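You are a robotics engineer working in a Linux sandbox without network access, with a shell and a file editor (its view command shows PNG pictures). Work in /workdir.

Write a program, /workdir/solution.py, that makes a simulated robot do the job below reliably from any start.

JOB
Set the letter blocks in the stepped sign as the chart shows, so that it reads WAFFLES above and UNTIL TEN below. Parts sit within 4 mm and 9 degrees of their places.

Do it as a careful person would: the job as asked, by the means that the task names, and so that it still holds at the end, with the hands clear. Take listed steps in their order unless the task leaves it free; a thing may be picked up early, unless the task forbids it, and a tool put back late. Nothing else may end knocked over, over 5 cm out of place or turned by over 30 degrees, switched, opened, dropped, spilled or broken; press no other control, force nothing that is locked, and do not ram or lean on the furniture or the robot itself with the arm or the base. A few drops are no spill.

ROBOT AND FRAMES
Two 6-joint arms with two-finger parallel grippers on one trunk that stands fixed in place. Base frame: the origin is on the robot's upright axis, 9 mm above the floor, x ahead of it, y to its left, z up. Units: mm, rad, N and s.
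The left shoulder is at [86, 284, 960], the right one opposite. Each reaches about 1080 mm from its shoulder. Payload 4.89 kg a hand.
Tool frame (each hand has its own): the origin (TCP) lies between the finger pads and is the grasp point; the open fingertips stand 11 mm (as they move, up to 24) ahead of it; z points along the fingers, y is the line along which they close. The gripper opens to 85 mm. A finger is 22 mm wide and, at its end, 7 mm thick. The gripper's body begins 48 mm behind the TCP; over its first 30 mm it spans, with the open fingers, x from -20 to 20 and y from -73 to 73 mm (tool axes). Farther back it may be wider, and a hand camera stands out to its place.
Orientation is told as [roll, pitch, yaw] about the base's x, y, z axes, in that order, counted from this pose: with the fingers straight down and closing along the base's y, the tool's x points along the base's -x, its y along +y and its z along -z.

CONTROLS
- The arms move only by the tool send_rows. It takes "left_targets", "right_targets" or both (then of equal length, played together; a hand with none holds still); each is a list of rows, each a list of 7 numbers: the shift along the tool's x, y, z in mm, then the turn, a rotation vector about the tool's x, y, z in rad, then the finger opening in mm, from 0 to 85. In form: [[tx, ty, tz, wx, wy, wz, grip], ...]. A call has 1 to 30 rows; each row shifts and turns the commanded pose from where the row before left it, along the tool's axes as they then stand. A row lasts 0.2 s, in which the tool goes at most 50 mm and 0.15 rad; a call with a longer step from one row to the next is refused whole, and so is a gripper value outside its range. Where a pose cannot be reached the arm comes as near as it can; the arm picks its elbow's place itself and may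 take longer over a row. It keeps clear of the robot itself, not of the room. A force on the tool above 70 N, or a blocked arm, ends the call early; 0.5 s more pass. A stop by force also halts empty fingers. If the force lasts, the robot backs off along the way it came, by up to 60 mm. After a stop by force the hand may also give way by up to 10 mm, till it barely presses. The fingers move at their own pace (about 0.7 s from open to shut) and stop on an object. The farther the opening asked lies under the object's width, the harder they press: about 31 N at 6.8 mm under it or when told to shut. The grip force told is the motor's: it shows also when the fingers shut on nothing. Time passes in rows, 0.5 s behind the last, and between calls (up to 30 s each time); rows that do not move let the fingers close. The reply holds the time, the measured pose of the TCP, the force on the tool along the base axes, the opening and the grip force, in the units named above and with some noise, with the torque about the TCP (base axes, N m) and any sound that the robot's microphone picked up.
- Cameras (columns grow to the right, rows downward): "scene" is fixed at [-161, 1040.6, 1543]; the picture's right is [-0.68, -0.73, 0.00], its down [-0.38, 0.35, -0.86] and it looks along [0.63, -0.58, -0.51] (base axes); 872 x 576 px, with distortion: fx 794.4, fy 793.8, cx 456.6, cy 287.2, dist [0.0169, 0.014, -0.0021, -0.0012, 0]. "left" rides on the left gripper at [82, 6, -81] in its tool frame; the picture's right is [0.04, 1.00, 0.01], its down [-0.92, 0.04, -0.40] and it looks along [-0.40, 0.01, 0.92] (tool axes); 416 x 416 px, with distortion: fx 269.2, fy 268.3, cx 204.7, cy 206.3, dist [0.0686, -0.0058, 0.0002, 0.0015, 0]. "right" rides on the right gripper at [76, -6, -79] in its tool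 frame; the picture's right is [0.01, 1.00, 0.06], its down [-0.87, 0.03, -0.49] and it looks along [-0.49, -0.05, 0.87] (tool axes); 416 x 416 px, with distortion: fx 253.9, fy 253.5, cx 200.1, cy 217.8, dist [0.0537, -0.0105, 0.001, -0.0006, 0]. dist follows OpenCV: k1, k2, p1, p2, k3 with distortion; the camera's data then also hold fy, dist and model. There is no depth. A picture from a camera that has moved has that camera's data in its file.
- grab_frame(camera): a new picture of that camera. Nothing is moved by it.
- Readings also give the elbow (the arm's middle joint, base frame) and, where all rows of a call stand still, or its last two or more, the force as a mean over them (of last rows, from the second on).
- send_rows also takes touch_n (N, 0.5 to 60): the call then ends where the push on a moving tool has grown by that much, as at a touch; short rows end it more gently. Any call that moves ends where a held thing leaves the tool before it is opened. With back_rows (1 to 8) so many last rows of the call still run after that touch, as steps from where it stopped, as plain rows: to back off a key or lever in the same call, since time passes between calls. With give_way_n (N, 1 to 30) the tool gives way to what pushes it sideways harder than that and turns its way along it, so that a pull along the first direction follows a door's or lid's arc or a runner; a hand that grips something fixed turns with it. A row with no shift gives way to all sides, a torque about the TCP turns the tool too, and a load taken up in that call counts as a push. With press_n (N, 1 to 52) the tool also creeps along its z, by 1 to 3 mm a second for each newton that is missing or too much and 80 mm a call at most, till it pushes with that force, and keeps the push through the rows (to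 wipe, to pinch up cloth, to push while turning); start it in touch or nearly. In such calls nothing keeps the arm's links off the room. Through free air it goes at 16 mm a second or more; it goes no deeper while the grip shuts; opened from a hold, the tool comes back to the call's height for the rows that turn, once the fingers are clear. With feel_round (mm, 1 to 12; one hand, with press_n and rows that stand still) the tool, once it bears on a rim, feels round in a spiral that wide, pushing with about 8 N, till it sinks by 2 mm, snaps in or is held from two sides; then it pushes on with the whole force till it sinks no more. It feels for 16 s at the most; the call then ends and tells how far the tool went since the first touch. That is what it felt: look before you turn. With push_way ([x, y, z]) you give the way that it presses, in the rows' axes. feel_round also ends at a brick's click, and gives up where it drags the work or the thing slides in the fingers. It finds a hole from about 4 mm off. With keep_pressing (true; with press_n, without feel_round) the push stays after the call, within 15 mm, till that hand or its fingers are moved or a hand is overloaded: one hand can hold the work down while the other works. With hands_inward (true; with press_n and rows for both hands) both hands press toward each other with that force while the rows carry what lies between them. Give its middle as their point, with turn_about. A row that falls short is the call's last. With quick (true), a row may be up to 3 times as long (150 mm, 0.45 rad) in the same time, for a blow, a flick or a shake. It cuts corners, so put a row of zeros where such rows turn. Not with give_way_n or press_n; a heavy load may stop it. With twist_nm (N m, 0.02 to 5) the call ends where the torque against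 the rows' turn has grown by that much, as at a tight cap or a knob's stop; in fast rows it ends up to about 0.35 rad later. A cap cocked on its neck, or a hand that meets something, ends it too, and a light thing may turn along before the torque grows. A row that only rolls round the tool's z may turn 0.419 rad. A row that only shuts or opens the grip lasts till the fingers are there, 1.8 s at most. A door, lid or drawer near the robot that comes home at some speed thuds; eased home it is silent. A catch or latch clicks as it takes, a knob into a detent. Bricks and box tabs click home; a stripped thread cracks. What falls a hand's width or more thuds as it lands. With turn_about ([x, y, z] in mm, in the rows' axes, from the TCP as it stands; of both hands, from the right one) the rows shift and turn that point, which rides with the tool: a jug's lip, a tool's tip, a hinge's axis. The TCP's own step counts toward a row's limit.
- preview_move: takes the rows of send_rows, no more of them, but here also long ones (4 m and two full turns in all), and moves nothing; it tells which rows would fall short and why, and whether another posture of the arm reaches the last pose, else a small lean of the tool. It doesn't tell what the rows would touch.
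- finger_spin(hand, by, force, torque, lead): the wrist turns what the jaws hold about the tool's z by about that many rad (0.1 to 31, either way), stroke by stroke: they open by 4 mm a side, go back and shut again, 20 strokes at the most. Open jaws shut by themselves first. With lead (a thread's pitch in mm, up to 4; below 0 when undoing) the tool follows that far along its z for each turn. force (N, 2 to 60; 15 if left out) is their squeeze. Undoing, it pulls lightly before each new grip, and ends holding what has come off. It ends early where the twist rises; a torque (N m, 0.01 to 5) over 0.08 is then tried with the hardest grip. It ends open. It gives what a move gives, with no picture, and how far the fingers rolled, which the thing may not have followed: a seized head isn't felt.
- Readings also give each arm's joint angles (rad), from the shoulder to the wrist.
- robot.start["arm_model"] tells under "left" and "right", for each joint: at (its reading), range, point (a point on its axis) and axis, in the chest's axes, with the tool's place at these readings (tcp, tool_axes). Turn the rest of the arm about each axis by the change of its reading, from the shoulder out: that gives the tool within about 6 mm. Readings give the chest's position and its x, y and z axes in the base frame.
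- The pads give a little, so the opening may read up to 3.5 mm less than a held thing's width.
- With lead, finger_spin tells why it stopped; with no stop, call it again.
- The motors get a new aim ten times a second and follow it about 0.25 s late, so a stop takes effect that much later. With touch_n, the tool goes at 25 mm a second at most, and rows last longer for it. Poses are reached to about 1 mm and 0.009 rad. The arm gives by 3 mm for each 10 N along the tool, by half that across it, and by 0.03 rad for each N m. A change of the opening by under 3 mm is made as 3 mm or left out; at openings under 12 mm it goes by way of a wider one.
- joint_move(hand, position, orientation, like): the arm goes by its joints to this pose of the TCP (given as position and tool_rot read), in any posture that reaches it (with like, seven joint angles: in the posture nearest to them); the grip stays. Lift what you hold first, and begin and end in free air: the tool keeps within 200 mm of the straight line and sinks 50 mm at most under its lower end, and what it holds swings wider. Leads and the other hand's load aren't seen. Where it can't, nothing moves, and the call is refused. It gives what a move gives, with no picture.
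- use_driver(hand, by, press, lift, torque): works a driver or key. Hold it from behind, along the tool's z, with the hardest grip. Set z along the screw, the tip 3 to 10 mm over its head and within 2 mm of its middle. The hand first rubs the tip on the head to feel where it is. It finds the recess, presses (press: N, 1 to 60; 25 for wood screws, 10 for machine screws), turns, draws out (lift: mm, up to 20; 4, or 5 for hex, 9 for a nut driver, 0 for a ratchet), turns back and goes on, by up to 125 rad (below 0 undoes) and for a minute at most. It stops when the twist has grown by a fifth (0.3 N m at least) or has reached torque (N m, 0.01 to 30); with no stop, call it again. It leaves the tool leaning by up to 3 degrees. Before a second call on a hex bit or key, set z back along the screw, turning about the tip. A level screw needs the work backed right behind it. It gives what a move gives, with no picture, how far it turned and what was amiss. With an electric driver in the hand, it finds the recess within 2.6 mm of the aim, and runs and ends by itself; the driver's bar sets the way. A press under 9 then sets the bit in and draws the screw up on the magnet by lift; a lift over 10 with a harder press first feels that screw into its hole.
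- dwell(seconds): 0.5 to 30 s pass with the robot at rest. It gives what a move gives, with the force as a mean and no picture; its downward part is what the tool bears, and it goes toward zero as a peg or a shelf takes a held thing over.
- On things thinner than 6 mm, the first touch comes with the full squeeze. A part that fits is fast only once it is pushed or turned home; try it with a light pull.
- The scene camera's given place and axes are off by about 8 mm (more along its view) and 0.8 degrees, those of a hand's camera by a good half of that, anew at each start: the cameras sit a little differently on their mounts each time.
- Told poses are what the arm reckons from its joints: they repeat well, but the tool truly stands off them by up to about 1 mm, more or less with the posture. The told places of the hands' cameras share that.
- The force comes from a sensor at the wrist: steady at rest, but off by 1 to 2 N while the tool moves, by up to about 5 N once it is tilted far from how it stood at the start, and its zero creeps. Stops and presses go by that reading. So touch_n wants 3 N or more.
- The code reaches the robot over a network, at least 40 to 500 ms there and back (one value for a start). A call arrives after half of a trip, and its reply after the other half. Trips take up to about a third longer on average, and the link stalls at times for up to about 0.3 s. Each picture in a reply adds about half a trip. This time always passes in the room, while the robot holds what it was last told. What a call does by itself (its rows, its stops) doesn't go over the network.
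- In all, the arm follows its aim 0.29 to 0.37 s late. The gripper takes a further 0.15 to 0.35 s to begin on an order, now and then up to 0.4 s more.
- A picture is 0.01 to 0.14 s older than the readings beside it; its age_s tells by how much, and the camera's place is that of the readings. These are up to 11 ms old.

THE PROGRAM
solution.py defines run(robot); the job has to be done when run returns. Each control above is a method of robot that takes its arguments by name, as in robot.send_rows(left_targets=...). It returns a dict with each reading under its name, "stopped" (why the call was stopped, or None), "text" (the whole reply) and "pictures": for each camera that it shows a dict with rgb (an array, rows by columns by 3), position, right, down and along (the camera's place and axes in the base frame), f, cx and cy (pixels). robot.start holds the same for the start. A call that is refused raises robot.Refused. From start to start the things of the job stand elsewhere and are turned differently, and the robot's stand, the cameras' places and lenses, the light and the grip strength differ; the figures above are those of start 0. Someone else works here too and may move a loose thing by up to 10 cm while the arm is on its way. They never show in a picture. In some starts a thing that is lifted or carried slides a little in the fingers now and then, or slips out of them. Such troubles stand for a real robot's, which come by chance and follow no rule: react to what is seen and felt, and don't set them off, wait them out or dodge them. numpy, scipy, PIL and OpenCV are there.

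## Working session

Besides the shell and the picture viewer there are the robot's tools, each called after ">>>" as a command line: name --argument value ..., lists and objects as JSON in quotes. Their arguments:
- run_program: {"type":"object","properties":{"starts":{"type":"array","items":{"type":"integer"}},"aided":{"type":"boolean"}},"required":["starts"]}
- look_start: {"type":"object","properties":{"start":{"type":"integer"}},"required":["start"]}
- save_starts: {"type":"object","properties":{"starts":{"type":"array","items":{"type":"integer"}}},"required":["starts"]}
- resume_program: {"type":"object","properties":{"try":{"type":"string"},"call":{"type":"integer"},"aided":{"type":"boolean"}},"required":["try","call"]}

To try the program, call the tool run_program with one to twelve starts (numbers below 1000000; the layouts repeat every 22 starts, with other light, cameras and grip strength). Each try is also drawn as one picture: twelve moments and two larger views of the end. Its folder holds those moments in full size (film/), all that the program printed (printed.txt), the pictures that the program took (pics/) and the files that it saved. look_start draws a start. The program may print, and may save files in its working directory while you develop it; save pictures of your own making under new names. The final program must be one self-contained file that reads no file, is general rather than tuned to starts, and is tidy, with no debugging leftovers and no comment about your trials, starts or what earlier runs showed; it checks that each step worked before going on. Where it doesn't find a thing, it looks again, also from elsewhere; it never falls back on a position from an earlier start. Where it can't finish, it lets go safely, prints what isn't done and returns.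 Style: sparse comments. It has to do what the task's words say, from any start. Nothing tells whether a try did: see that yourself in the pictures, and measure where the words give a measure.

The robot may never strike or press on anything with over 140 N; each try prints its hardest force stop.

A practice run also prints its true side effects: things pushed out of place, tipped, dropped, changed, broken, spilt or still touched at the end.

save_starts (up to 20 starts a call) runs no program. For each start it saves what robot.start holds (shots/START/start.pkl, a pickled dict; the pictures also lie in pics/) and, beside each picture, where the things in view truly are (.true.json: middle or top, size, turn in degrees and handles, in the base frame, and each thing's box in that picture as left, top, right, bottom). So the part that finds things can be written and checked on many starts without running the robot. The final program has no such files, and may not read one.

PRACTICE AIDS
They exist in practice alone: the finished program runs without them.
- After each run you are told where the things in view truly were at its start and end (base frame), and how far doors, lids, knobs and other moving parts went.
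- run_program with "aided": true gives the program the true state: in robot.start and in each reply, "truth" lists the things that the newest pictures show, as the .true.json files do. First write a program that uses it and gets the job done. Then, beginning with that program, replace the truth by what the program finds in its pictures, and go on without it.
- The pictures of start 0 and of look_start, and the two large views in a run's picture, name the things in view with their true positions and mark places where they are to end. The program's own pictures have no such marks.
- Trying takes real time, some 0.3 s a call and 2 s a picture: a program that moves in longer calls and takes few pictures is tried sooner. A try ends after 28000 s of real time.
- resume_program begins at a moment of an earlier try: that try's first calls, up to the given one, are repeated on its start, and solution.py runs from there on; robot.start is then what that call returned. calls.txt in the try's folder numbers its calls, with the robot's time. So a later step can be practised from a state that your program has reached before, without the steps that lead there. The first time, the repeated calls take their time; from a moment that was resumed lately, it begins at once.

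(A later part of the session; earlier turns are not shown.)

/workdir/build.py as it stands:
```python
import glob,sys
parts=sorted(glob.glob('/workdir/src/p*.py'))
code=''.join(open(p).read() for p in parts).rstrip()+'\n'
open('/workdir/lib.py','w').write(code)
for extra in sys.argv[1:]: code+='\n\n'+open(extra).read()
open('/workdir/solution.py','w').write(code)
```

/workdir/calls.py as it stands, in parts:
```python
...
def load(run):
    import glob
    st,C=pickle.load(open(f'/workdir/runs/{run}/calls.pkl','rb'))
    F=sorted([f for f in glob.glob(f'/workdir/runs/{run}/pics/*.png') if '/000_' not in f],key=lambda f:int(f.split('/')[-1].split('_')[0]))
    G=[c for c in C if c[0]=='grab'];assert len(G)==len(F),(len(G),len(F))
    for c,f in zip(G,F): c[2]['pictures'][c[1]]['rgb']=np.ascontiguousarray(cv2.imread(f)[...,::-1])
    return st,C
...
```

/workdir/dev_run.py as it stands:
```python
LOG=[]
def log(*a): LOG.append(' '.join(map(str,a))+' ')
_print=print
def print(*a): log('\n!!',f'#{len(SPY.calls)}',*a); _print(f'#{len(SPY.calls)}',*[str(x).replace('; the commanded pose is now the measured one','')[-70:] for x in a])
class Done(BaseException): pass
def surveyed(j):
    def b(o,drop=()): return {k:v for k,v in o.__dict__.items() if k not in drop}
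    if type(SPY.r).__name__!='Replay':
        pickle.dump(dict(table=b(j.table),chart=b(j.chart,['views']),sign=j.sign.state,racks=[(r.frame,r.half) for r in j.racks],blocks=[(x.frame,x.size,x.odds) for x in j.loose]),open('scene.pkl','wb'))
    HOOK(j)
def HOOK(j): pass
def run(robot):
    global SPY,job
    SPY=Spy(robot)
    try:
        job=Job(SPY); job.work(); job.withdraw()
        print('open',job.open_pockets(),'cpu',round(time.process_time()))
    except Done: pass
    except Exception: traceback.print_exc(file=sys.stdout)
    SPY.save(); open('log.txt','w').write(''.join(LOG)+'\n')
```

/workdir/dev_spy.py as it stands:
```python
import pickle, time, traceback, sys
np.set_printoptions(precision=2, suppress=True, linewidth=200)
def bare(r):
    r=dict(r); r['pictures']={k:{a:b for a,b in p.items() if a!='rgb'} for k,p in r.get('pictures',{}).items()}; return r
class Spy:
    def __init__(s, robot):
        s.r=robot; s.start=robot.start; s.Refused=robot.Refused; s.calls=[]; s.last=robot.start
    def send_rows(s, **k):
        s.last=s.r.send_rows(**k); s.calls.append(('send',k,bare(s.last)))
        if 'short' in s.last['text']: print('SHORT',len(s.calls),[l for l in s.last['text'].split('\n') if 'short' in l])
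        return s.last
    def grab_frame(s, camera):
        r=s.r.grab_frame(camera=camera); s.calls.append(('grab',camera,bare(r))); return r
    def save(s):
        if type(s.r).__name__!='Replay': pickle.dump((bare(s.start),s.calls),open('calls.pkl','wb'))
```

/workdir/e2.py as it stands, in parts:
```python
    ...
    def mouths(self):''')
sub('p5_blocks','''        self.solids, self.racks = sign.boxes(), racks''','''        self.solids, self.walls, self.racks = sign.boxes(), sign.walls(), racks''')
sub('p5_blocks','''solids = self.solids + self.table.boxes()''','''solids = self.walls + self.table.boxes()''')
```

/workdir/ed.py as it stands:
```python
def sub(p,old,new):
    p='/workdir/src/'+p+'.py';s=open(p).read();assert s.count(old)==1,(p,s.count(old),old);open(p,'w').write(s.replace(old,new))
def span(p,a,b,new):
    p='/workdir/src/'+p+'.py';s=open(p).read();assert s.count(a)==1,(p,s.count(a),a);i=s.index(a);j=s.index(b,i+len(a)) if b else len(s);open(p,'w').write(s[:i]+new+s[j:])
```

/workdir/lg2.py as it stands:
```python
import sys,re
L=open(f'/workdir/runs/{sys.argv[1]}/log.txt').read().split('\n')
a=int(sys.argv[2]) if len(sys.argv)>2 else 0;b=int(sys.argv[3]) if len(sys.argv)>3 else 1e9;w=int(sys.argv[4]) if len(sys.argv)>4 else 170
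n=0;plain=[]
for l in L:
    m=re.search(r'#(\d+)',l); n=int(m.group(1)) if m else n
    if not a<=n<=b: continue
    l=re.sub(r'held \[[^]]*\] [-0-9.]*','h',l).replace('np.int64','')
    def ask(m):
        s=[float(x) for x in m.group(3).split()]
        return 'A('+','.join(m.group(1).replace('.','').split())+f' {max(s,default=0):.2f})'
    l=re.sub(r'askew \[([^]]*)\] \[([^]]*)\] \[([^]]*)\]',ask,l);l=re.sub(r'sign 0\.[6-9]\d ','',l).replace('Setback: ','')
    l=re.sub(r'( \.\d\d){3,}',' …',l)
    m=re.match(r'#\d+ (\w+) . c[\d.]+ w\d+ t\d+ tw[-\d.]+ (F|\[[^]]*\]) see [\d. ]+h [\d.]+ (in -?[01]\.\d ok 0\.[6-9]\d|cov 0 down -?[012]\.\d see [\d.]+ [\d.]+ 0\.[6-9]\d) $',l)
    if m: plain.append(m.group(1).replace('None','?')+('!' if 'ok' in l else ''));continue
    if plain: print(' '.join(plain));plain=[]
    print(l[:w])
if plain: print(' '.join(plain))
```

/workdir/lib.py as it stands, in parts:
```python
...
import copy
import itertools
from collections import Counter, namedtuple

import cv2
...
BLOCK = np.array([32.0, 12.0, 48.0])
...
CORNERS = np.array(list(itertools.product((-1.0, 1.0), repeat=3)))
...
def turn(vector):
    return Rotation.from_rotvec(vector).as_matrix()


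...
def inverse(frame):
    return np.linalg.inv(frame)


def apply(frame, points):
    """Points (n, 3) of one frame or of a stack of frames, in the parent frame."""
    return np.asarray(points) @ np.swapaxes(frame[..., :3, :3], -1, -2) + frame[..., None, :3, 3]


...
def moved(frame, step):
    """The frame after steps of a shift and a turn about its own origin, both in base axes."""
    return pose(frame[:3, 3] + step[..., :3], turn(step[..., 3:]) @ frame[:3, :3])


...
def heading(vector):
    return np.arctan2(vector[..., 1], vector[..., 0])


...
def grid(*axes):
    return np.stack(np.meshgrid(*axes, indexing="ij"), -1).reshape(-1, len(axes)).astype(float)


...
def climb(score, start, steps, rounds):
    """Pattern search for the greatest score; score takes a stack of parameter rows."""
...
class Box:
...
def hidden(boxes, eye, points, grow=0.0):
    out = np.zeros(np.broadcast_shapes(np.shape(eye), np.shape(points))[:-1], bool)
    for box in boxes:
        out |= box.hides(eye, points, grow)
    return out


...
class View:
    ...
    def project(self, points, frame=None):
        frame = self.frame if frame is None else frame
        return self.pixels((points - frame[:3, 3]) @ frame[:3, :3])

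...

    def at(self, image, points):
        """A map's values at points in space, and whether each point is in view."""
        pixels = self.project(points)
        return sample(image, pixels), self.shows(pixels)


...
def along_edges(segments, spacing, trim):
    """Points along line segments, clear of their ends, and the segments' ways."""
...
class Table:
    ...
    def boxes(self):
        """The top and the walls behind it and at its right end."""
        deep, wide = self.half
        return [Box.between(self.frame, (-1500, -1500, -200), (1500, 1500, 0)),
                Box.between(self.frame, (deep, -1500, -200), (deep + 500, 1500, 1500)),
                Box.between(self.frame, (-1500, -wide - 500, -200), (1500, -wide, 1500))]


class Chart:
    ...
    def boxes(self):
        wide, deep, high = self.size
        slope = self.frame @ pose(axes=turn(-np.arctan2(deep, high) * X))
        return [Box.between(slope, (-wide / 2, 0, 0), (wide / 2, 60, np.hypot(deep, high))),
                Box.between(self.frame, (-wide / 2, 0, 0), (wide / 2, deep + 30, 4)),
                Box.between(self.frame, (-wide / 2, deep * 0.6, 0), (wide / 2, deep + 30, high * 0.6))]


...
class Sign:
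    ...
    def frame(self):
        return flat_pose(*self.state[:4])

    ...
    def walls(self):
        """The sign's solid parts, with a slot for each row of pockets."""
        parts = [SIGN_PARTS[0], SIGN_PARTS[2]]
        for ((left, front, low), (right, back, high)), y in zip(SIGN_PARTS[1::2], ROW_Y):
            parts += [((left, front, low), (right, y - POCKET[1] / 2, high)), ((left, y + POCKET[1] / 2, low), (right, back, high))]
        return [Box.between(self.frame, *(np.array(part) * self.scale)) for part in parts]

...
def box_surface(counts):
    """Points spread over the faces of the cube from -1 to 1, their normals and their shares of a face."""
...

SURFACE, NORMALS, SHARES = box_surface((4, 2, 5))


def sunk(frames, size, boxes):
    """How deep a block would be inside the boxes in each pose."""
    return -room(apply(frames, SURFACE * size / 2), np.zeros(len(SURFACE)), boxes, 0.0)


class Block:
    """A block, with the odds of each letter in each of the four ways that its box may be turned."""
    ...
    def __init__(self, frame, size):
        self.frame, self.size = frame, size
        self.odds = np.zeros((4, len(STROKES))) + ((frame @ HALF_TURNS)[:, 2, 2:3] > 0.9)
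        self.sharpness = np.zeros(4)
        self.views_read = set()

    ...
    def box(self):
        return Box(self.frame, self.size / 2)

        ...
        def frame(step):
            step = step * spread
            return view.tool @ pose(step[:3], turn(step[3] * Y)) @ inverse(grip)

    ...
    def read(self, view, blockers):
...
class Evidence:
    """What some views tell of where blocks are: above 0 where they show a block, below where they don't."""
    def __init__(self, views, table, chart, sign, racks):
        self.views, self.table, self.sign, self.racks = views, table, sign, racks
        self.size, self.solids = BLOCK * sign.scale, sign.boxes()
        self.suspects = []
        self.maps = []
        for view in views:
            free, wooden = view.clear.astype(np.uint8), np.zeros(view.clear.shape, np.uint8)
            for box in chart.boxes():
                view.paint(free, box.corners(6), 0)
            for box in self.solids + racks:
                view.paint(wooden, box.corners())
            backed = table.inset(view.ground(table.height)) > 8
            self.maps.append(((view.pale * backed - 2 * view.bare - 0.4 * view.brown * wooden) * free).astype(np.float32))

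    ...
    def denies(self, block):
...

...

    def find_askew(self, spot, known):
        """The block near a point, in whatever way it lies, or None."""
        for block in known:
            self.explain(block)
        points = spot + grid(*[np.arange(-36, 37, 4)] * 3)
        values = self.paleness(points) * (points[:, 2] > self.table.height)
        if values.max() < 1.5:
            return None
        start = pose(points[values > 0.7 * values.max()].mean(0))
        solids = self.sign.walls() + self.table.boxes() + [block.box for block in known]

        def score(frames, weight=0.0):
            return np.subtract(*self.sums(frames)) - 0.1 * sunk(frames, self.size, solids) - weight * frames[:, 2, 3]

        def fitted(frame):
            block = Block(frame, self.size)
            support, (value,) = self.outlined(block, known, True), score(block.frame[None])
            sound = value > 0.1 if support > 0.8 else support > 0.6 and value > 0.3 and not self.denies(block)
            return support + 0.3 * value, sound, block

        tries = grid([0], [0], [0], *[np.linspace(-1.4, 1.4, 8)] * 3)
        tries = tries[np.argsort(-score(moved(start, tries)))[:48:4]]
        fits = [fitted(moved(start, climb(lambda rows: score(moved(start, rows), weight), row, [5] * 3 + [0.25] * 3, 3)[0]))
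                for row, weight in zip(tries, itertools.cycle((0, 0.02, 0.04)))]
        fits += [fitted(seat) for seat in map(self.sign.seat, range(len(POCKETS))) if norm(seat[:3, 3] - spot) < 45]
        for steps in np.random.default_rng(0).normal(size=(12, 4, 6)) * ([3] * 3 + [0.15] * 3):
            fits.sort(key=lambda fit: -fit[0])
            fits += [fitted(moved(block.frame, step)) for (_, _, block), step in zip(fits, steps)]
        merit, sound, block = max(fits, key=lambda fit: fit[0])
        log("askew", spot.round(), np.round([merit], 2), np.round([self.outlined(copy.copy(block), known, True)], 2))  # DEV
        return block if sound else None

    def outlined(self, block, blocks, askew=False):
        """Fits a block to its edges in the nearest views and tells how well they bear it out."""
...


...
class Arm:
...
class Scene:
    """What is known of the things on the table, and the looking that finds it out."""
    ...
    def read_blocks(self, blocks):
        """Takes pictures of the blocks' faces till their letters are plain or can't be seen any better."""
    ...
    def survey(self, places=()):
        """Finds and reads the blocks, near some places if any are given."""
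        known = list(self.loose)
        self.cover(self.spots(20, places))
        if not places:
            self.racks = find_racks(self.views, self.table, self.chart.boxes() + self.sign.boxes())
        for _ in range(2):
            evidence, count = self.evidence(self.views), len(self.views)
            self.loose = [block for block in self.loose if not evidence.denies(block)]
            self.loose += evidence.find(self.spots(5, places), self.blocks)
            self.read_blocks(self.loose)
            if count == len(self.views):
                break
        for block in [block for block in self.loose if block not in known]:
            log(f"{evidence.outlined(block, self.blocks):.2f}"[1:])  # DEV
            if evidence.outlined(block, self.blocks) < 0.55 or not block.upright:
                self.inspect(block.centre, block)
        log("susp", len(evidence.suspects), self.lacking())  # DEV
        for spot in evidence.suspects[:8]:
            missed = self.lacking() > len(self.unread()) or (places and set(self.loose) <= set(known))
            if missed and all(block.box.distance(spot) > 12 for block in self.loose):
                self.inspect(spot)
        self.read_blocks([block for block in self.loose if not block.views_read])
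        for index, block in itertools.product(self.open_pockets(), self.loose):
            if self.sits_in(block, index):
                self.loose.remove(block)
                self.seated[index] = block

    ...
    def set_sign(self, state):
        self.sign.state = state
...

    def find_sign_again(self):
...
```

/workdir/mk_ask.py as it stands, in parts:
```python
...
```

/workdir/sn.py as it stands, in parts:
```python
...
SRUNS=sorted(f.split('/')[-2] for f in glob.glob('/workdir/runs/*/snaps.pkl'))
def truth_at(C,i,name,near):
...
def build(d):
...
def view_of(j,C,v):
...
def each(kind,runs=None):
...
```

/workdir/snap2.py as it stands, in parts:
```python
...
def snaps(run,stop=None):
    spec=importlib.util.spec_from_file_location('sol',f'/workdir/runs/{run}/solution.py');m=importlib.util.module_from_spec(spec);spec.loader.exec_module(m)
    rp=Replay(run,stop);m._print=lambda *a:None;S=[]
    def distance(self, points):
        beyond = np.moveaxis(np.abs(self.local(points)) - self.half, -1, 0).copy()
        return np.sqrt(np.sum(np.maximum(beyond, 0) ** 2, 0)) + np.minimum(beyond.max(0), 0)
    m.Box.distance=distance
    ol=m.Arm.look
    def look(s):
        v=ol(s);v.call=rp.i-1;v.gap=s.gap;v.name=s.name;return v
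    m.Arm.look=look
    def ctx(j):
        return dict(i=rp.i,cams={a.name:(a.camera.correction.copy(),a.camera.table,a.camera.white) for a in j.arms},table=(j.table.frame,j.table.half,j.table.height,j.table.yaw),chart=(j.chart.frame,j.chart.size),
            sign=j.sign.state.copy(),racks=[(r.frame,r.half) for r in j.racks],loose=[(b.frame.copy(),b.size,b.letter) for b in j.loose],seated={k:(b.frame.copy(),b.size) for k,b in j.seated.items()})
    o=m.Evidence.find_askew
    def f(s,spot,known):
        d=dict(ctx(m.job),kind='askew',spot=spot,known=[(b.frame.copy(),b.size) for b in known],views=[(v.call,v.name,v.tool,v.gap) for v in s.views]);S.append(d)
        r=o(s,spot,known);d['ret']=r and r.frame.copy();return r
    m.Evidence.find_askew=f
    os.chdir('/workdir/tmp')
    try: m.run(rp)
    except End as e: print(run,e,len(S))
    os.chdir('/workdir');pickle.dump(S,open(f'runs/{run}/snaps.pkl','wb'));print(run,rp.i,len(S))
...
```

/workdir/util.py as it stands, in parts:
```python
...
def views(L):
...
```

```bash
cd /workdir; for r in 170 175 178 146; do echo == $r; python3 lg2.py 025_start$r 0 3000 200 | grep -v "^#[0-9]* [A-Z][0-9]* . c.* F see [0-9. ]*$" | grep "DRAG\|!!" | grep -v "DROP [.0-9 ]*A([0-9, -]* 0.[789][0-9]) susp [0-9]* [0-9] $\|DROP susp [0-9]* [0-9] A([0-9, -]* 0.[789][0-9]) $" | head -14; done
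```

```text
== 170
#134 DRAG L l [770. 236. 747.] [-12.  95.   0.] [ 0.05  0.02 -1.  ] see 0.3 0.01 0.83 met -1.1 [-0.2 -0.3  1.5] None [ 0.4 -2.2  7.1] [-12.06  93.44  -1.17] .92 A(757,331,747 0.89) susp 5 0 
!! #194 DROP sign 1.00 .89 A(819,116,747 0.77) susp 6 1 
#212 DRAG L l [757. 331. 747.] [ 12. -95.   0.] [ 0.05  0.02 -1.  ] see 0.2 0.00 0.85 met -1.0 [ 0.5 -0.3  1.4] None [0.2 1.5 5.9] [ 12.67 -95.07  -1.07] sign 1.00 .87 A(769,236,747 0.92) susp 2 1 
!! #317 the left hand did not arrive (stopped in row .98 A(755,311,747 0.90) susp 0 1 
!! #335 the fingers missed a block .84 A(790,252,747 0.87) susp 2 1 
!! #484 DROP .57 A(835,118,747 0.67) susp 6 2 
!! #598 a block is not where it was .95 A(830,121,747 0.77) susp 1 1 
!! #633 the left hand did not arrive (stopped in row .87 A(762,273,747 0.86) susp 1 1 
!! #694 DROP susp 2 1 .86 A(798,508,761 0.86) … susp 9 1 
!! #872 the fingers missed a block susp 3 1 A(934,90,820 0.82) 
!! #904 open [] cpu 331 
== 175
#106 DRAG None l [936. -40. 750.] [-53.  80.   0.] [ 0.36 -0.15 -0.92] see 0.1 0.01 0.84 met -1.8 [0.  0.3 1. ] None [ 0.6 -1.   6.3] [-51.31  78.47  -2.11] .87 A(884,37,750 0.85) susp 0 2 
!! #139 the left hand did not arrive (stopped in row .91 A(640,200,750 0.88) .93 A(655,146,750 0.93) susp 0 3 
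!! #220 DROP susp 0 4 
#230 DRAG None l [884.  37. 750.] [-96.   6.   0.] [ 0.02 -0.05 -1.  ] see 0.3 0.00 1.00 met -0.9 [0.2 0.5 0.6] None [ 2.3 -0.4  6.2] [-94.1    4.89  -0.87] .89 A(790,43,750 0.96) .88 A(766,1,750 0.95
!! #386 DROP susp 0 3 
!! #462 the left hand did not arrive (stopped in row .91 A(737,184,760 0.86) susp 0 1 
!! #593 DROP .64 A(1008,148,750 0.51) susp 1 1 
!! #611 the left hand did not arrive (stopped in row .39 A(673,592,760 0.93) susp 19 1 
!! #981 open [(15)] cpu 297 
== 178
!! #92 DROP sign 1.00 susp 4 1 A(958,171,757 0.85) 
#106 DRAG L l [964. 188. 739.] [ -5. -96.   0.] [ 0.21  0.09 -0.97] see 0.2 0.01 0.87 met -2.1 [ 1.2 -0.1  1.6] None [0.4 1.8 5.4] [ -5.98 -95.07  -1.87] .80 A(960,94,738 0.88) susp 6 0 
!! #138 the right hand did not arrive (stopped in ro .81 A(739,-123,738 0.83) susp 0 1 
#252 DRAG L l [ 739. -123.  738.] [-20.  94.   0.] [ 0.05  0.02 -1.  ] see 0.3 0.01 0.97 met -0.5 [ 0.8 -0.7  1.3] None [ 1.7 -3.   6.7] [-20.25  92.12  -0.29] .93 A(719,-30,738 0.86) susp 1 1 
!! #472 a move was refused: row 1 steps farther than 
!! #479 the right hand did not arrive (stopped in ro .69 A(676,-6,738 0.86) susp 0 2 
!! #507 DROP sign 1.00 .78 A(737,-142,738 0.75) susp 0 2 
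!! #598 DROP .94 susp 0 2 
!! #650 DROP susp 0 2 .67 .76 A(675,-96,738 0.88) .77 .73 A(1010,240,738 0.82) .78 susp 0 2 
!! #904 the left hand did not arrive (stopped in row .69 A(670,-125,748 0.75) susp 0 0 
!! #981 open [] cpu 287 
== 146
#81 DRAG None l [747. 523. 743.] [96.  1.  0.] [ 0.05  0.02 -1.  ] see 0.4 0.01 0.86 met -0.6 [-0.3 -0.2  1. ] None [-1.   0.4  5.5] [96.54  0.99 -0.71] .83 A(843,524,743 0.93) susp 0 1 
#142 DRAG None l [843. 524. 743.] [67. 68.  0.] [ 0.05  0.02 -1.  ] see 0.5 0.01 0.93 met -0.5 [-0.1 -0.2  1.4] None [-0.4 -0.7  5.7] [66.15 69.18 -0.71] .97 A(909,593,743 0.92) susp 0 2 
!! #276 the fingers missed a block .00 A(674,80,743 0.82) susp 0 2 
!! #766 open [] cpu 252 
```

```bash
cd /workdir && python3 lg2.py 025_start178 455 485 250; python3 calls.py 025_start178 467 475 | cut -c1-200; python3 lg2.py 025_start175 593 3000 400 | grep -v "^#[0-9]* [A-Z][0-9]* . c.* F see [0-9. ]*$" ; python3 calls.py 025_start175 594 606 q
```

```text
#466 F11 l c1.3 w12 t1 tw0.0 F see 0.5 0.00 0.87 
!! #472 a move was refused: row 1 steps farther than 
#472 L13 r c5.4 w31 t53 tw0.0 [748. -21.] see 1.7 0.00 0.95 
!! #479 the right hand did not arrive (stopped in ro .69 A(676,-6,738 0.86) susp 0 2 
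467 l 15 [137.26 254.8   46.74] 23.0  1160.8 [967.6 303.9 848.6] [0.002 0.003 0.049] [ 0.9 -0.5  0.2] 23.2 
468 grab left
469 l 14 [-1.36 -0.68 65.18] 23.0 {'touch_n': 6} 1164.5 [969.8 303.5 783.2] [0.002 0.004 0.058] [0.2 0.4 0.2] 23.2 
470 l 2 [ 0. -0. -0.] 0.0  1166.3 [969.9 303.5 783.3] [0.002 0.004 0.058] [0.  0.2 0.7] 11.5 
471 l 3 [  3.45   0.25 -64.47] 0.0  1167.6 [966.7 303.5 847.6] [0.002 0.004 0.058] [0.1 0.  0.1] 11.5 
472 l 7 [ 141.19 -150.92  -55.86] 0.0  1169.3 [931.6 165.6 884.2] [ 0.005 -0.003  0.663] [ 0.8  0.3 -0.4] 0.0 stopped in row 5 (left hand): the held thing left the tool; the comman
473 l 19 [ 377.2   378.62 -212.53] 10.0  1177.1 [ 407.7  361.2 1097.4] [-0.002 -0.003  0.223] [ 0.4  0.1 -0.4] 10.0 
474 r 17 [-264.79 -157.63  284.67] 42.0  1181.3 [741.1 -95.8 820.1] [ 0.002 -0.655  1.881] [-0.5  3.  -0.6] 42.0 
475 grab right
!! #593 DROP .64 A(1008,148,750 0.51) susp 1 1 
!! #611 the left hand did not arrive (stopped in row .39 A(673,592,760 0.93) susp 19 1 
E14
!! #660 DROP .96 A(691,122,750 0.89) susp 1 2 
L13! F12!
!! #708 DROP .90 A(776,228,760 0.90) susp 1 2 
#727 F11 l c4.8 w11 t45 tw0.0 [656. 310.] see 0.9 0.00 0.97 h 0.95 cov 0 down -0.6 see 0.3 0.01 1.00 
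#739 F11 l c0.0 w11 t1 tw0.0 F see 0.1 0.01 0.99 h 0.79 in -0.0 ok 1.00 
A10!
#765 W9 l c0.0 w11 t1 tw0.0 F see 0.7 0.01 0.97 h 0.80 in 0.1 ok 1.00 
?? E14 E14
#814 E14 l c0.8 w11 t15 tw0.0 F see 0.7 0.01 0.96 h 0.74 in 0.1 ok 0.97 .88 .41 A(762,-140,773 0.84) .85 susp 2 1 … susp 2 1 
back UNTILTENWAFFLE 1 [] 0.93 [1.27 0.09] 
!! #981 open [(15)] cpu 297 
```

View /workdir/tmp/m.png

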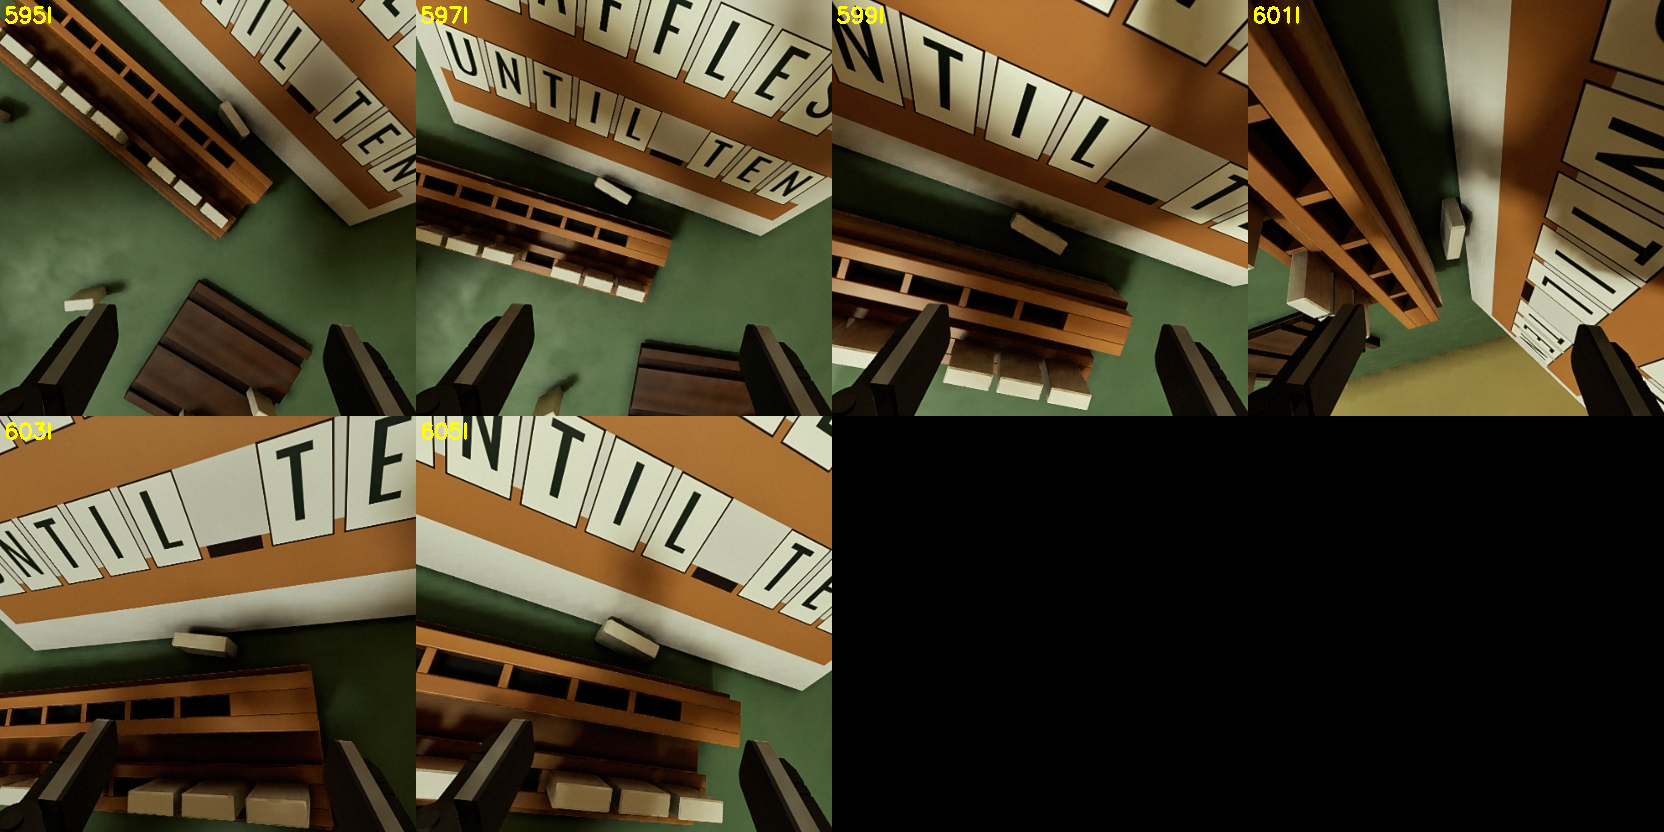

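```bash
cd /workdir && export OMP_NUM_THREADS=1 OPENBLAS_NUM_THREADS=1; python3 - <<'EOF'
s=open('snap2.py').read()
s=s.replace("    ol=m.Arm.look","""    import weakref
    oi=m.Block.__init__
    def init(s,*a): oi(s,*a);s.views_read=weakref.WeakSet()
    m.Block.__init__=init
    ol=m.Arm.look""")
open('snap2.py','w').write(s)
from ed import *
sub('p5_blocks','self.views_read = set()','self.views_read = weakref.WeakSet()')
sub('p1_base','import itertools\n','import itertools\nimport weakref\n')
sub('p7_job','''        self.read_blocks([block for block in self.loose if not block.views_read])
''','')
EOF
grep -n "views_read" src/*.py
(python3 snap2.py 025_start175 025_start146 > tmp/s1.txt 2>&1 &) ; python3 snap2.py 025_start170 025_start178 > tmp/s2.txt 2>&1; sleep 20; cat tmp/s1.txt tmp/s2.txt; python3 mk_ask.py 025_start175 025_start146 025_start170 025_start178; ls ask | wc -l
```

```text
src/p5_blocks.py:64:        self.views_read = weakref.WeakSet()
src/p5_blocks.py:158:        if view in self.views_read or not view.shows(view.project(self.box.corners(-2))).all():
src/p5_blocks.py:160:        self.views_read.add(view)
Still running in the background as job /tmp/bash_jobs.1000/8083c28f118a (pid 8861).
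```

```bash
cd /workdir && cat > e4.py <<'EOF'
from ed import *
sub('p2_view','''    def at(self, image, points):
        """A map's values''','''    def grain(self):
        """A map of the way that edges run, as the cosine and sine of twice its angle; weak where there are none."""
        logs = np.log(self.rgb.astype(np.float32) + 15)
        x, y = (cv2.Sobel(logs, -1, *order) for order in ((1, 0), (0, 1)))
        sums = cv2.GaussianBlur(np.dstack([part.sum(2) for part in (y * y - x * x, -2 * x * y, x * x + y * y)]), (0, 0), 1.5)
        return sums[..., :2] / (sums[..., 2:] + 0.3)

    def at(self, image, points):
        """A map's values''')
sub('p5_blocks','''SURFACE, NORMALS, SHARES = box_surface((4, 2, 5))
''','''SURFACE, NORMALS, SHARES = box_surface((4, 2, 5))
RIDGES = along_edges([pair for pair in itertools.combinations(CORNERS * BLOCK / 2, 2) if np.equal(*pair).sum() == 2], 5, 3)
''')
sub('p5_blocks','''    def find_askew(self''','''    def lined(self, frames, grains):
        """For block poses, how well the edges that face the cameras run along edges in the pictures."""
        ridges = RIDGES[0] * (self.size - 0.6) / BLOCK
        points, ahead, total = apply(frames, ridges), apply(frames, ridges + RIDGES[1]), 0.0
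        for view, grain in zip(self.views, grains):
            facing = (apply(inverse(frames), [view.eye]) * np.sign(ridges) * (RIDGES[1] == 0) > self.size / 2).any(-1)
            angles = 2 * heading(view.project(ahead) - view.project(points))
            values, seen = view.at(grain, points)
            seen &= facing & ~hidden(self.solids, view.eye, points)
            total = total + np.mean((values[..., 0] * np.cos(angles) + values[..., 1] * np.sin(angles) - 0.2) * seen, 1)
        return total

    def find_askew(self''')
sub('p5_blocks','''        self.views, self.table, self.sign, self.racks = views, table, sign, racks''','''        self.views, self.table, self.chart, self.sign, self.racks = views, table, chart, sign, racks''')
span('p5_blocks','''        solids = self.sign.walls() +''','''        fits += [fitted(seat)''','''        solids = self.sign.walls() + self.table.boxes() + [block.box for block in known]
        solids += [Box(box.frame, box.half - 5) for box in self.chart.boxes()]
        grains = [view.grain() for view in self.views]

        def score(frames):
            return np.subtract(*self.sums(frames)) - 0.1 * sunk(frames, self.size, solids)

        def settled(row, weight):
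            def merits(rows):
                frames = moved(start, rows)
                return score(frames) + self.lined(frames, grains) - weight * rows[:, 2]

            return moved(start, climb(merits, row, [5] * 3 + [0.25] * 3, 3)[0])

        def fitted(frame):
            block = Block(frame, self.size)
            support, (value,) = self.outlined(block, known, True), score(block.frame[None])
            sound = value > 0.1 if support > 0.8 else support > 0.6 and value > 0.3 and not self.denies(block)
            return support + 0.3 * value, sound, block

        tries = grid([0], [0], [0], *[np.linspace(-1.4, 1.4, 8)] * 3)
        tries = tries[np.argsort(-score(moved(start, tries)))[:48:4]]
        fits = [fitted(settled(*pair)) for pair in zip(tries, itertools.cycle((0, 0.02, 0.04)))]
''')
EOF
sleep 120; cat /tmp/bash_jobs.1000/8083c28f118a/stdout | tail -6
```

```text
src/p5_blocks.py:158:        if view in self.views_read or not view.shows(view.project(self.box.corners(-2))).all():
src/p5_blocks.py:160:        self.views_read.add(view)
025_start170 904 21
025_start178 rows differ at 473 6
025_start178 473 6
129
```

```bash
cd /workdir && export OMP_NUM_THREADS=1 OPENBLAS_NUM_THREADS=1; while pgrep -f snap2.py >/dev/null; do sleep 5; done; cat tmp/s1.txt | tail -3; python3 mk_ask.py 025_start175 025_start146 025_start170 025_start178 2>&1 | tail -3; ls ask | wc -l; python3 e4.py; python3 build.py dev_spy.py dev_run.py dev_drop.py; python3 t_ask.py > tmp/ask.txt 2>&1; tail tmp/ask.txt
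```

```text
025_start175 981 18
025_start146 766 10
159
Still running in the background as job /tmp/bash_jobs.1000/d9a9d02d4f5c (pid 8915).
```

```bash
cd /workdir; tail tmp/ask.txt; python3 -c "
import pickle;print([('%s e%.1f m%.2f s%.2f'%(x[0],x[3],x[4],x[5])) for x in pickle.load(open('tmp/ask.pkl','rb')) if x[0].startswith('175') and x[1]=='s'])"
```

```text
good 148 [0.65, 0.65, 0.66, 0.67, 0.68, 0.68, 0.69, 0.69] empty 7 [0.42, 0.66, 0.84, 0.86, 0.93] t 11
144_465 i d26 e-1 m0.57 s0.48; 156_744 l d65 e65 m1.71 s0.91; 170_500 f d10 e-1 m0.70 s0.51; 175_883 - d0 e99 m1.24 s0.84
['175_605 e0.8 m1.12 s0.86']
```

```bash
cd /workdir && cat > dev_sign.py <<'EOF'
def HOOK(j):
    global print
    rng=np.random.default_rng(int(j.sign.state[0]*100)); plan={2:0,6:1,10:2,13:0}; track=j.track_sign
    def quiet(*a):
        log('\n!!',f'#{len(SPY.calls)}',*[str(x)[:70] for x in a])
        if a[0]=='open': _print(len(SPY.calls),*a)
    print=quiet
    def corrupt():
        del plan[len(j.seated)]; a=rng.uniform(0,6.3); r=rng.uniform(15,100)
        d=np.array([r*np.cos(a),r*np.sin(a),0,rng.uniform(-.3,.3),0]); log('\nMOVED',d[[0,1,3]]); j.set_sign(j.sign.state+d)
    def tr(view,held=(),least=0.4):
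        when=plan.get(len(j.seated))
        if when==0 and least==0.55 and False: corrupt()
        track(view,held,least)
        if (when==1 and least==0.55): corrupt()
    pick=j.pick
    def pk(move):
        pick(move)
        if move.final and plan.get(len(j.seated)) in (0,2): corrupt()
    j.track_sign=tr; j.pick=pk
EOF
python3 build.py dev_spy.py dev_run.py dev_sign.py
```

```text
(no output)
```

>>> run_program --starts '[158,160,161]' --aided true

```text
start 158: the program ran to its end; ended at 1982 s after 806 calls; force stops 0; side effects: none; picture: runs/026_start158/film.png
truly, at the start (base frame, mm): stepped sign middle [700.0, 494.0, 767.0], turned -54.0 degrees; letter n block middle [354.0, 675.0, 760.0], turned -7.0 degrees; letter f block middle [598.0, 361.0, 760.0], turned 113.0 degrees; letter s block middle [678.0, 804.0, 760.0], turned -165.0 degrees; letter f block middle [450.0, 881.0, 760.0], turned -83.0 degrees; letter l block middle [676.0, 686.0, 760.0], turned -16.0 degrees; letter w block middle [736.0, 613.0, 760.0], turned 70.0 degrees; letter t block middle [537.0, 426.0, 760.0], turned -160.0 degrees; letter t block middle [677.0, 366.0, 760.0], turned 103.0 degrees; letter a block middle [751.0, 90.0, 760.0], turned -51.0 degrees; letter n block middle [1004.0, 373.0, 760.0], turned 134.0 degrees; letter l block middle [707.0, 319.0, 760.0], turned -44.0 degrees; letter e block middle [891.0, 365.0, 760.0], turned -73.0 degrees; letter i block middle [770.0, 19.0, 760.0], turned -40.0 degrees; letter u block middle [1054.0, 182.0, 760.0], turned -121.0 degrees; letter e block middle [949.0, 124.0, 760.0], turned 2.0 degrees
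truly, at the end (base frame, mm): stepped sign middle [703.0, 490.0, 767.0], turned -54.0 degrees; letter n block middle [770.0, 352.0, 774.0], turned -54.0 degrees; letter f block middle [703.0, 537.0, 810.0], turned -54.0 degrees; letter s block middle [792.0, 414.0, 810.0], turned -54.0 degrees; letter f block middle [725.0, 506.0, 810.0], turned -54.0 degrees; letter l block middle [680.0, 474.0, 774.0], turned -53.0 degrees; letter w block middle [658.0, 598.0, 810.0], turned -54.0 degrees; letter t block middle [724.0, 412.0, 774.0], turned -54.0 degrees; letter t block middle [636.0, 534.0, 774.0], turned -54.0 degrees; letter a block middle [681.0, 568.0, 810.0], turned -54.0 degrees; letter n block middle [613.0, 565.0, 774.0], turned -54.0 degrees; letter l block middle [747.0, 476.0, 810.0], turned -54.0 degrees; letter e block middle [747.0, 382.0, 774.0], turned -53.0 degrees; letter i block middle [658.0, 504.0, 774.0], turned -54.0 degrees; letter u block middle [591.0, 596.0, 774.0], turned -54.0 degrees; letter e block middle [769.0, 446.0, 810.0], turned -54.0 degrees
806 open [] cpu 182

start 160: the program ran to its end; ended at 1160 s after 457 calls; force stops 0; side effects: none; picture: runs/026_start160/film.png
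truly, at the start (base frame, mm): stepped sign middle [864.0, 82.0, 772.0], turned -104.0 degrees; letter n block middle [1047.0, 298.0, 765.0], turned -145.0 degrees; letter f block middle [725.0, 36.0, 765.0], turned 124.0 degrees; letter s block middle [744.0, 256.0, 765.0], turned -59.0 degrees; letter f block middle [675.0, 110.0, 765.0], turned -30.0 degrees; letter l block middle [701.0, 190.0, 765.0], turned -36.0 degrees; letter w block middle [957.0, 466.0, 765.0], turned -76.0 degrees; letter t block middle [679.0, 340.0, 765.0], turned -132.0 degrees; letter t block middle [777.0, 158.0, 765.0], turned -74.0 degrees; letter a block middle [709.0, -391.0, 765.0], turned -87.0 degrees; letter n block middle [794.0, -334.0, 765.0], turned 19.0 degrees; letter l block middle [1005.0, -162.0, 765.0], turned 152.0 degrees; letter e block middle [670.0, -30.0, 765.0], turned 102.0 degrees; letter i block middle [934.0, -176.0, 765.0], turned -121.0 degrees; letter u block middle [973.0, 42.0, 765.0], turned -8.0 degrees; letter e block middle [644.0, -121.0, 765.0], turned -79.0 degrees
truly, at the end (base frame, mm): stepped sign middle [864.0, 82.0, 772.0], turned -104.0 degrees; letter n block middle [864.0, 197.0, 778.0], turned -104.0 degrees; letter f block middle [891.0, 76.0, 814.0], turned -104.0 degrees; letter s block middle [864.0, -33.0, 814.0], turned -104.0 degrees; letter f block middle [900.0, 112.0, 814.0], turned -104.0 degrees; letter l block middle [838.0, 88.0, 778.0], turned -104.0 degrees; letter w block middle [918.0, 184.0, 814.0], turned -104.0 degrees; letter t block middle [856.0, 161.0, 778.0], turned -104.0 degrees; letter t block middle [819.0, 17.0, 778.0], turned -104.0 degrees; letter a block middle [909.0, 148.0, 814.0], turned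 -104.0 degrees; letter n block middle [802.0, -57.0, 778.0], turned -104.0 degrees; letter l block middle [882.0, 39.0, 814.0], turned -104.0 degrees; letter e block middle [811.0, -20.0, 778.0], turned -104.0 degrees; letter i block middle [847.0, 125.0, 778.0], turned -104.0 degrees; letter u block middle [874.0, 234.0, 778.0], turned -104.0 degrees; letter e block middle [873.0, 3.0, 814.0], turned -104.0 degrees
456 open [] cpu 85

start 161: the program ran to its end; ended at 984 s after 429 calls; force stops 0; side effects: none; picture: runs/026_start161/film.png
truly, at the start (base frame, mm): stepped sign middle [802.0, 261.0, 771.0], turned -176.0 degrees; letter n block middle [796.0, 598.0, 764.0], turned -46.0 degrees; letter f block middle [641.0, 479.0, 764.0], turned -171.0 degrees; letter s block middle [637.0, 333.0, 764.0], turned -144.0 degrees; letter f block middle [702.0, 67.0, 764.0], turned 130.0 degrees; letter l block middle [865.0, 581.0, 764.0], turned -79.0 degrees; letter w block middle [964.0, 354.0, 764.0], turned 148.0 degrees; letter t block middle [879.0, 127.0, 764.0], turned 33.0 degrees; letter t block middle [1057.0, 438.0, 764.0], turned 27.0 degrees; letter a block middle [702.0, 146.0, 764.0], turned -130.0 degrees; letter n block middle [1054.0, -150.0, 764.0], turned 118.0 degrees; letter l block middle [804.0, 33.0, 764.0], turned 49.0 degrees; letter e block middle [776.0, 72.0, 764.0], turned -13.0 degrees; letter i block middle [816.0, -38.0, 764.0], turned -70.0 degrees; letter u block middle [957.0, 130.0, 764.0], turned -126.0 degrees; letter e block middle [750.0, 36.0, 764.0], turned -11.0 degrees
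truly, at the end (base frame, mm): stepped sign middle [802.0, 261.0, 771.0], turned -176.0 degrees; letter n block middle [911.0, 294.0, 778.0], turned -176.0 degrees; letter f block middle [803.0, 234.0, 812.0], turned -176.0 degrees; letter s block middle [693.0, 227.0, 812.0], turned -176.0 degrees; letter f block middle [840.0, 236.0, 812.0], turned -176.0 degrees; letter l block middle [801.0, 288.0, 778.0], turned -176.0 degrees; letter w block middle [913.0, 241.0, 812.0], turned -176.0 degrees; letter t block middle [873.0, 293.0, 778.0], turned -176.0 degrees; letter t block middle [728.0, 283.0, 778.0], turned -176.0 degrees; letter a block middle [877.0, 238.0, 812.0], turned -176.0 degrees; letter n block middle [653.0, 278.0, 778.0], turned -176.0 degrees; letter l block middle [767.0, 231.0, 812.0], turned -176.0 degrees; letter e block middle [690.0, 280.0, 778.0], turned -176.0 degrees; letter i block middle [837.0, 290.0, 778.0], turned -176.0 degrees; letter u block middle [946.0, 298.0, 778.0], turned -176.0 degrees; letter e block middle [730.0, 228.0, 812.0], turned -176.0 degrees
428 open [] cpu 126
```

```bash
cd /workdir; python3 lg2.py 026_start158 0 3000 170 | grep -v "^#[0-9]* [A-Z][0-9]* . c.* F see [0-9. ]*$" | head -40
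```

```text
cal 10 10 [700.49 493.47 736.64   5.34  99.49] … susp 5 0 34 views AEEFFHILLMNNPSTTUW 
N8!
#88 E7 l c0.0 w12 t1 tw0.0 F see 1.0 0.01 0.90 h 0.67 sign 1.00 in -0.3 ok 1.00 
MOVED [25.88 35.18 -0.03] h 0.74 sign 0.17 
!! #108 the sign is no longer where it was h 0.75 cov 0 down 0.4 see 1.3 0.01 0.99 
T6! L4!
!! #156 the left hand did not arrive (stopped in row 6 (left hand): the held t .61 susp 7 1 
T2! N1 N1! U0
#282 U0 l c0.0 w12 t1 tw0.0 F see 0.7 0.00 0.96 h 0.79 sign 1.00 
MOVED [ 27.92 -10.14   0.1 ] 
!! #290 the left hand did not arrive (stopped in row 7 (left hand): the force  h 0.81 cov 0 down 0.2 see 0.6 0.00 0.95 sign 0.40 susp 14 1 A(676,473,785 0.68) 
#332 NoneNone l c11.0 w48 t30 tw0.0 [854.  23.] see 0.1 0.05 0.79 
!! #338 the fingers missed a block sign 0.37 
!! #340 the sign is no longer where it was susp 0 1 
#372 U0 l c0.0 w12 t1 tw0.0 F see 0.4 0.01 0.95 h 0.75 in -0.2 ok 0.96 … susp 0 1 … susp 1 0 
#498 I3 l c0.2 w12 t1 tw0.0 F see 1.4 0.00 0.73 h 0.68 sign 1.00 in -1.8 ok 0.94 
S15! E14!
MOVED [-50.   -15.73   0.05] h 0.75 sign 0.29 
!! #544 the sign is no longer where it was h 0.79 cov 0 down 0.3 see 0.5 0.00 0.95 
L13!
!! #578 the left hand did not arrive (stopped in row 3 (left hand): the held t .93 A(620,320,753 0.89) susp 0 1 
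F12! A10!
MOVED [80.59 46.41 -0.04] h 0.76 sign 0.27 
!! #641 the sign is no longer where it was h 0.75 cov 0 down -0.0 see 0.2 0.01 1.00 sign 0.17 
!! #657 the sign is no longer where it was sign 0.33 
!! #665 the sign is no longer where it was sign 0.55 
W9! ?? F11!
back UNTILTENWAFFLES 2 [(15)] 0.64 [6.32 0.08] susp 2 0 
S? S15!
back UNTILTENWAFFLES 2 [(15)] 0.68 [7.22 0.08] susp 2 0 
#774 SNone l c0.6 w12 t1 tw0.0 F see 7.8 0.04 0.63 h 0.46 cov 0 down 0.0 see 3.8 0.00 1.00 
#786 S15 l c0.0 w12 t1 tw0.0 F see 0.2 0.00 0.96 h 0.79 sign 1.00 in 0.0 ok 0.94 
back UNTILTENWAFFLES 3 [] 0.78 [2.71 0.06] 
!! #806 open [] cpu 182 
```

```bash
cd /workdir && export OMP_NUM_THREADS=1 OPENBLAS_NUM_THREADS=1; for r in 160 161; do grep -o "MOVED.*\|!! #[0-9]* the sign.*\|^back.*" runs/026_start$r/log.txt | sed 's/held \[[^]]*\] [-0-9.]*/h/g; s/the sign is no longer where it was//; s/cov.*see [0-9. ]*//' | cut -c1-90 | tr '\n' '|'; echo; done
python3 - <<'EOF'
s=open('snap2.py').read()
a=s.index("    o=m.Evidence.find_askew");b=s.index("    os.chdir('/workdir/tmp')")
s=s[:a]+"""    o=m.Scene.find_sign_again
    def f(s):
        d=dict(ctx(s),kind='again');S.append(d)
        try: o(s)
        finally: d['views']=[(v.call,v.name,v.tool,v.gap) for v in s.views];d['out']=s.sign.state.copy()
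    m.Scene.find_sign_again=f
"""+s[b:]
open('snap3.py','w').write(s)
EOF
(python3 snap3.py 026_start160 026_start161 > tmp/s1.txt 2>&1 &) ; python3 snap3.py 026_start158 > tmp/s2.txt 2>&1; while pgrep -f snap3.py >/dev/null; do sleep 3; done; cat tmp/s1.txt tmp/s2.txt
cat > t_again.py <<'EOF'
from sn import *
def err(s,t):
    d=(s[:2]-np.array(t['centre'][:2]))@turn(s[3]*Z)[:2,:2];return '(%.0f %.0f %.1f)'%(*d,(np.degrees(s[3])-t[[k for k in t if 'turn' in k or 'yaw' in k][0]]+180)%360-180)
for r,C,d in each(['again'],[r for r in SRUNS if r>='026']):
    j=build(d);V=[view_of(j,C,v) for v in d['views']];t=truth_at(C,d['views'][-1][0],'stepped',j.sign.state[:3]);L=[]
    def vs(*a): j.views.append(V[len(j.views)]);return j.views[-1]
    j.view_sign=vs;ss=j.set_sign
    def set_sign(s): L.append(err(s,t));ss(s)
    j.set_sign=set_sign;lib.log=lambda *a:L.append(a[0])
    try: j.find_sign_again()
    except Trouble as e: L.append('LOST')
    print(r[-3:],d['i'],len(j.seated),*L)
EOF
python3 t_again.py 2>&1 | tail -20
```

```text
MOVED [ 1.47 19.49  0.28] h 0.85 sign 0.40 |MOVED [  0.43 -64.49   0.1 ] |MOVED [-35.24 -17.15   0.07] h 0.92 sign 0.41 |MOVED [ 49.75 -39.89  -0.16] h 0.88 sign 0.43 |back UNTILTENWAFFLES 2 [] 0.75 [1.4  0.23] |
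MOVED [21.43 63.63 -0.14] h 0.78 sign 0.23 |MOVED [26.61 36.15 -0.25] |MOVED [-23.52  57.6   -0.02] h 0.75 sign 0.30 |MOVED [ 13.7  -42.85   0.03] h 0.80 sign 0.32 |back UNTILTENWAFFLES 2 [] 0.76 [2.39 0.07] |
026_start160 rows differ at 215 1
026_start160 215 1
026_start161 rows differ at 202 1
026_start161 202 1
026_start158 806 6
158 115 2 (1 -1 0.1) sign 0.95 (0 0 -0.2)
158 340 6 (1 -2 0.3) sign 0.81 (-0 -0 0.3)
158 551 10 (1 -2 0.3) sign 0.72 (-0 0 0.3)
158 648 13 (-370 -42 -3.1) sign 0.17 LOST
158 657 13 (-82 44 18.4) sign 0.33 LOST
158 665 13 (1 -2 0.1) sign 0.55 (0 -0 0.1)
160 121 2 (-0 1 0.2) sign 0.97 (-0 0 0.0)
161 121 2 (1 1 0.3) sign 0.94 (1 0 -0.1)
```

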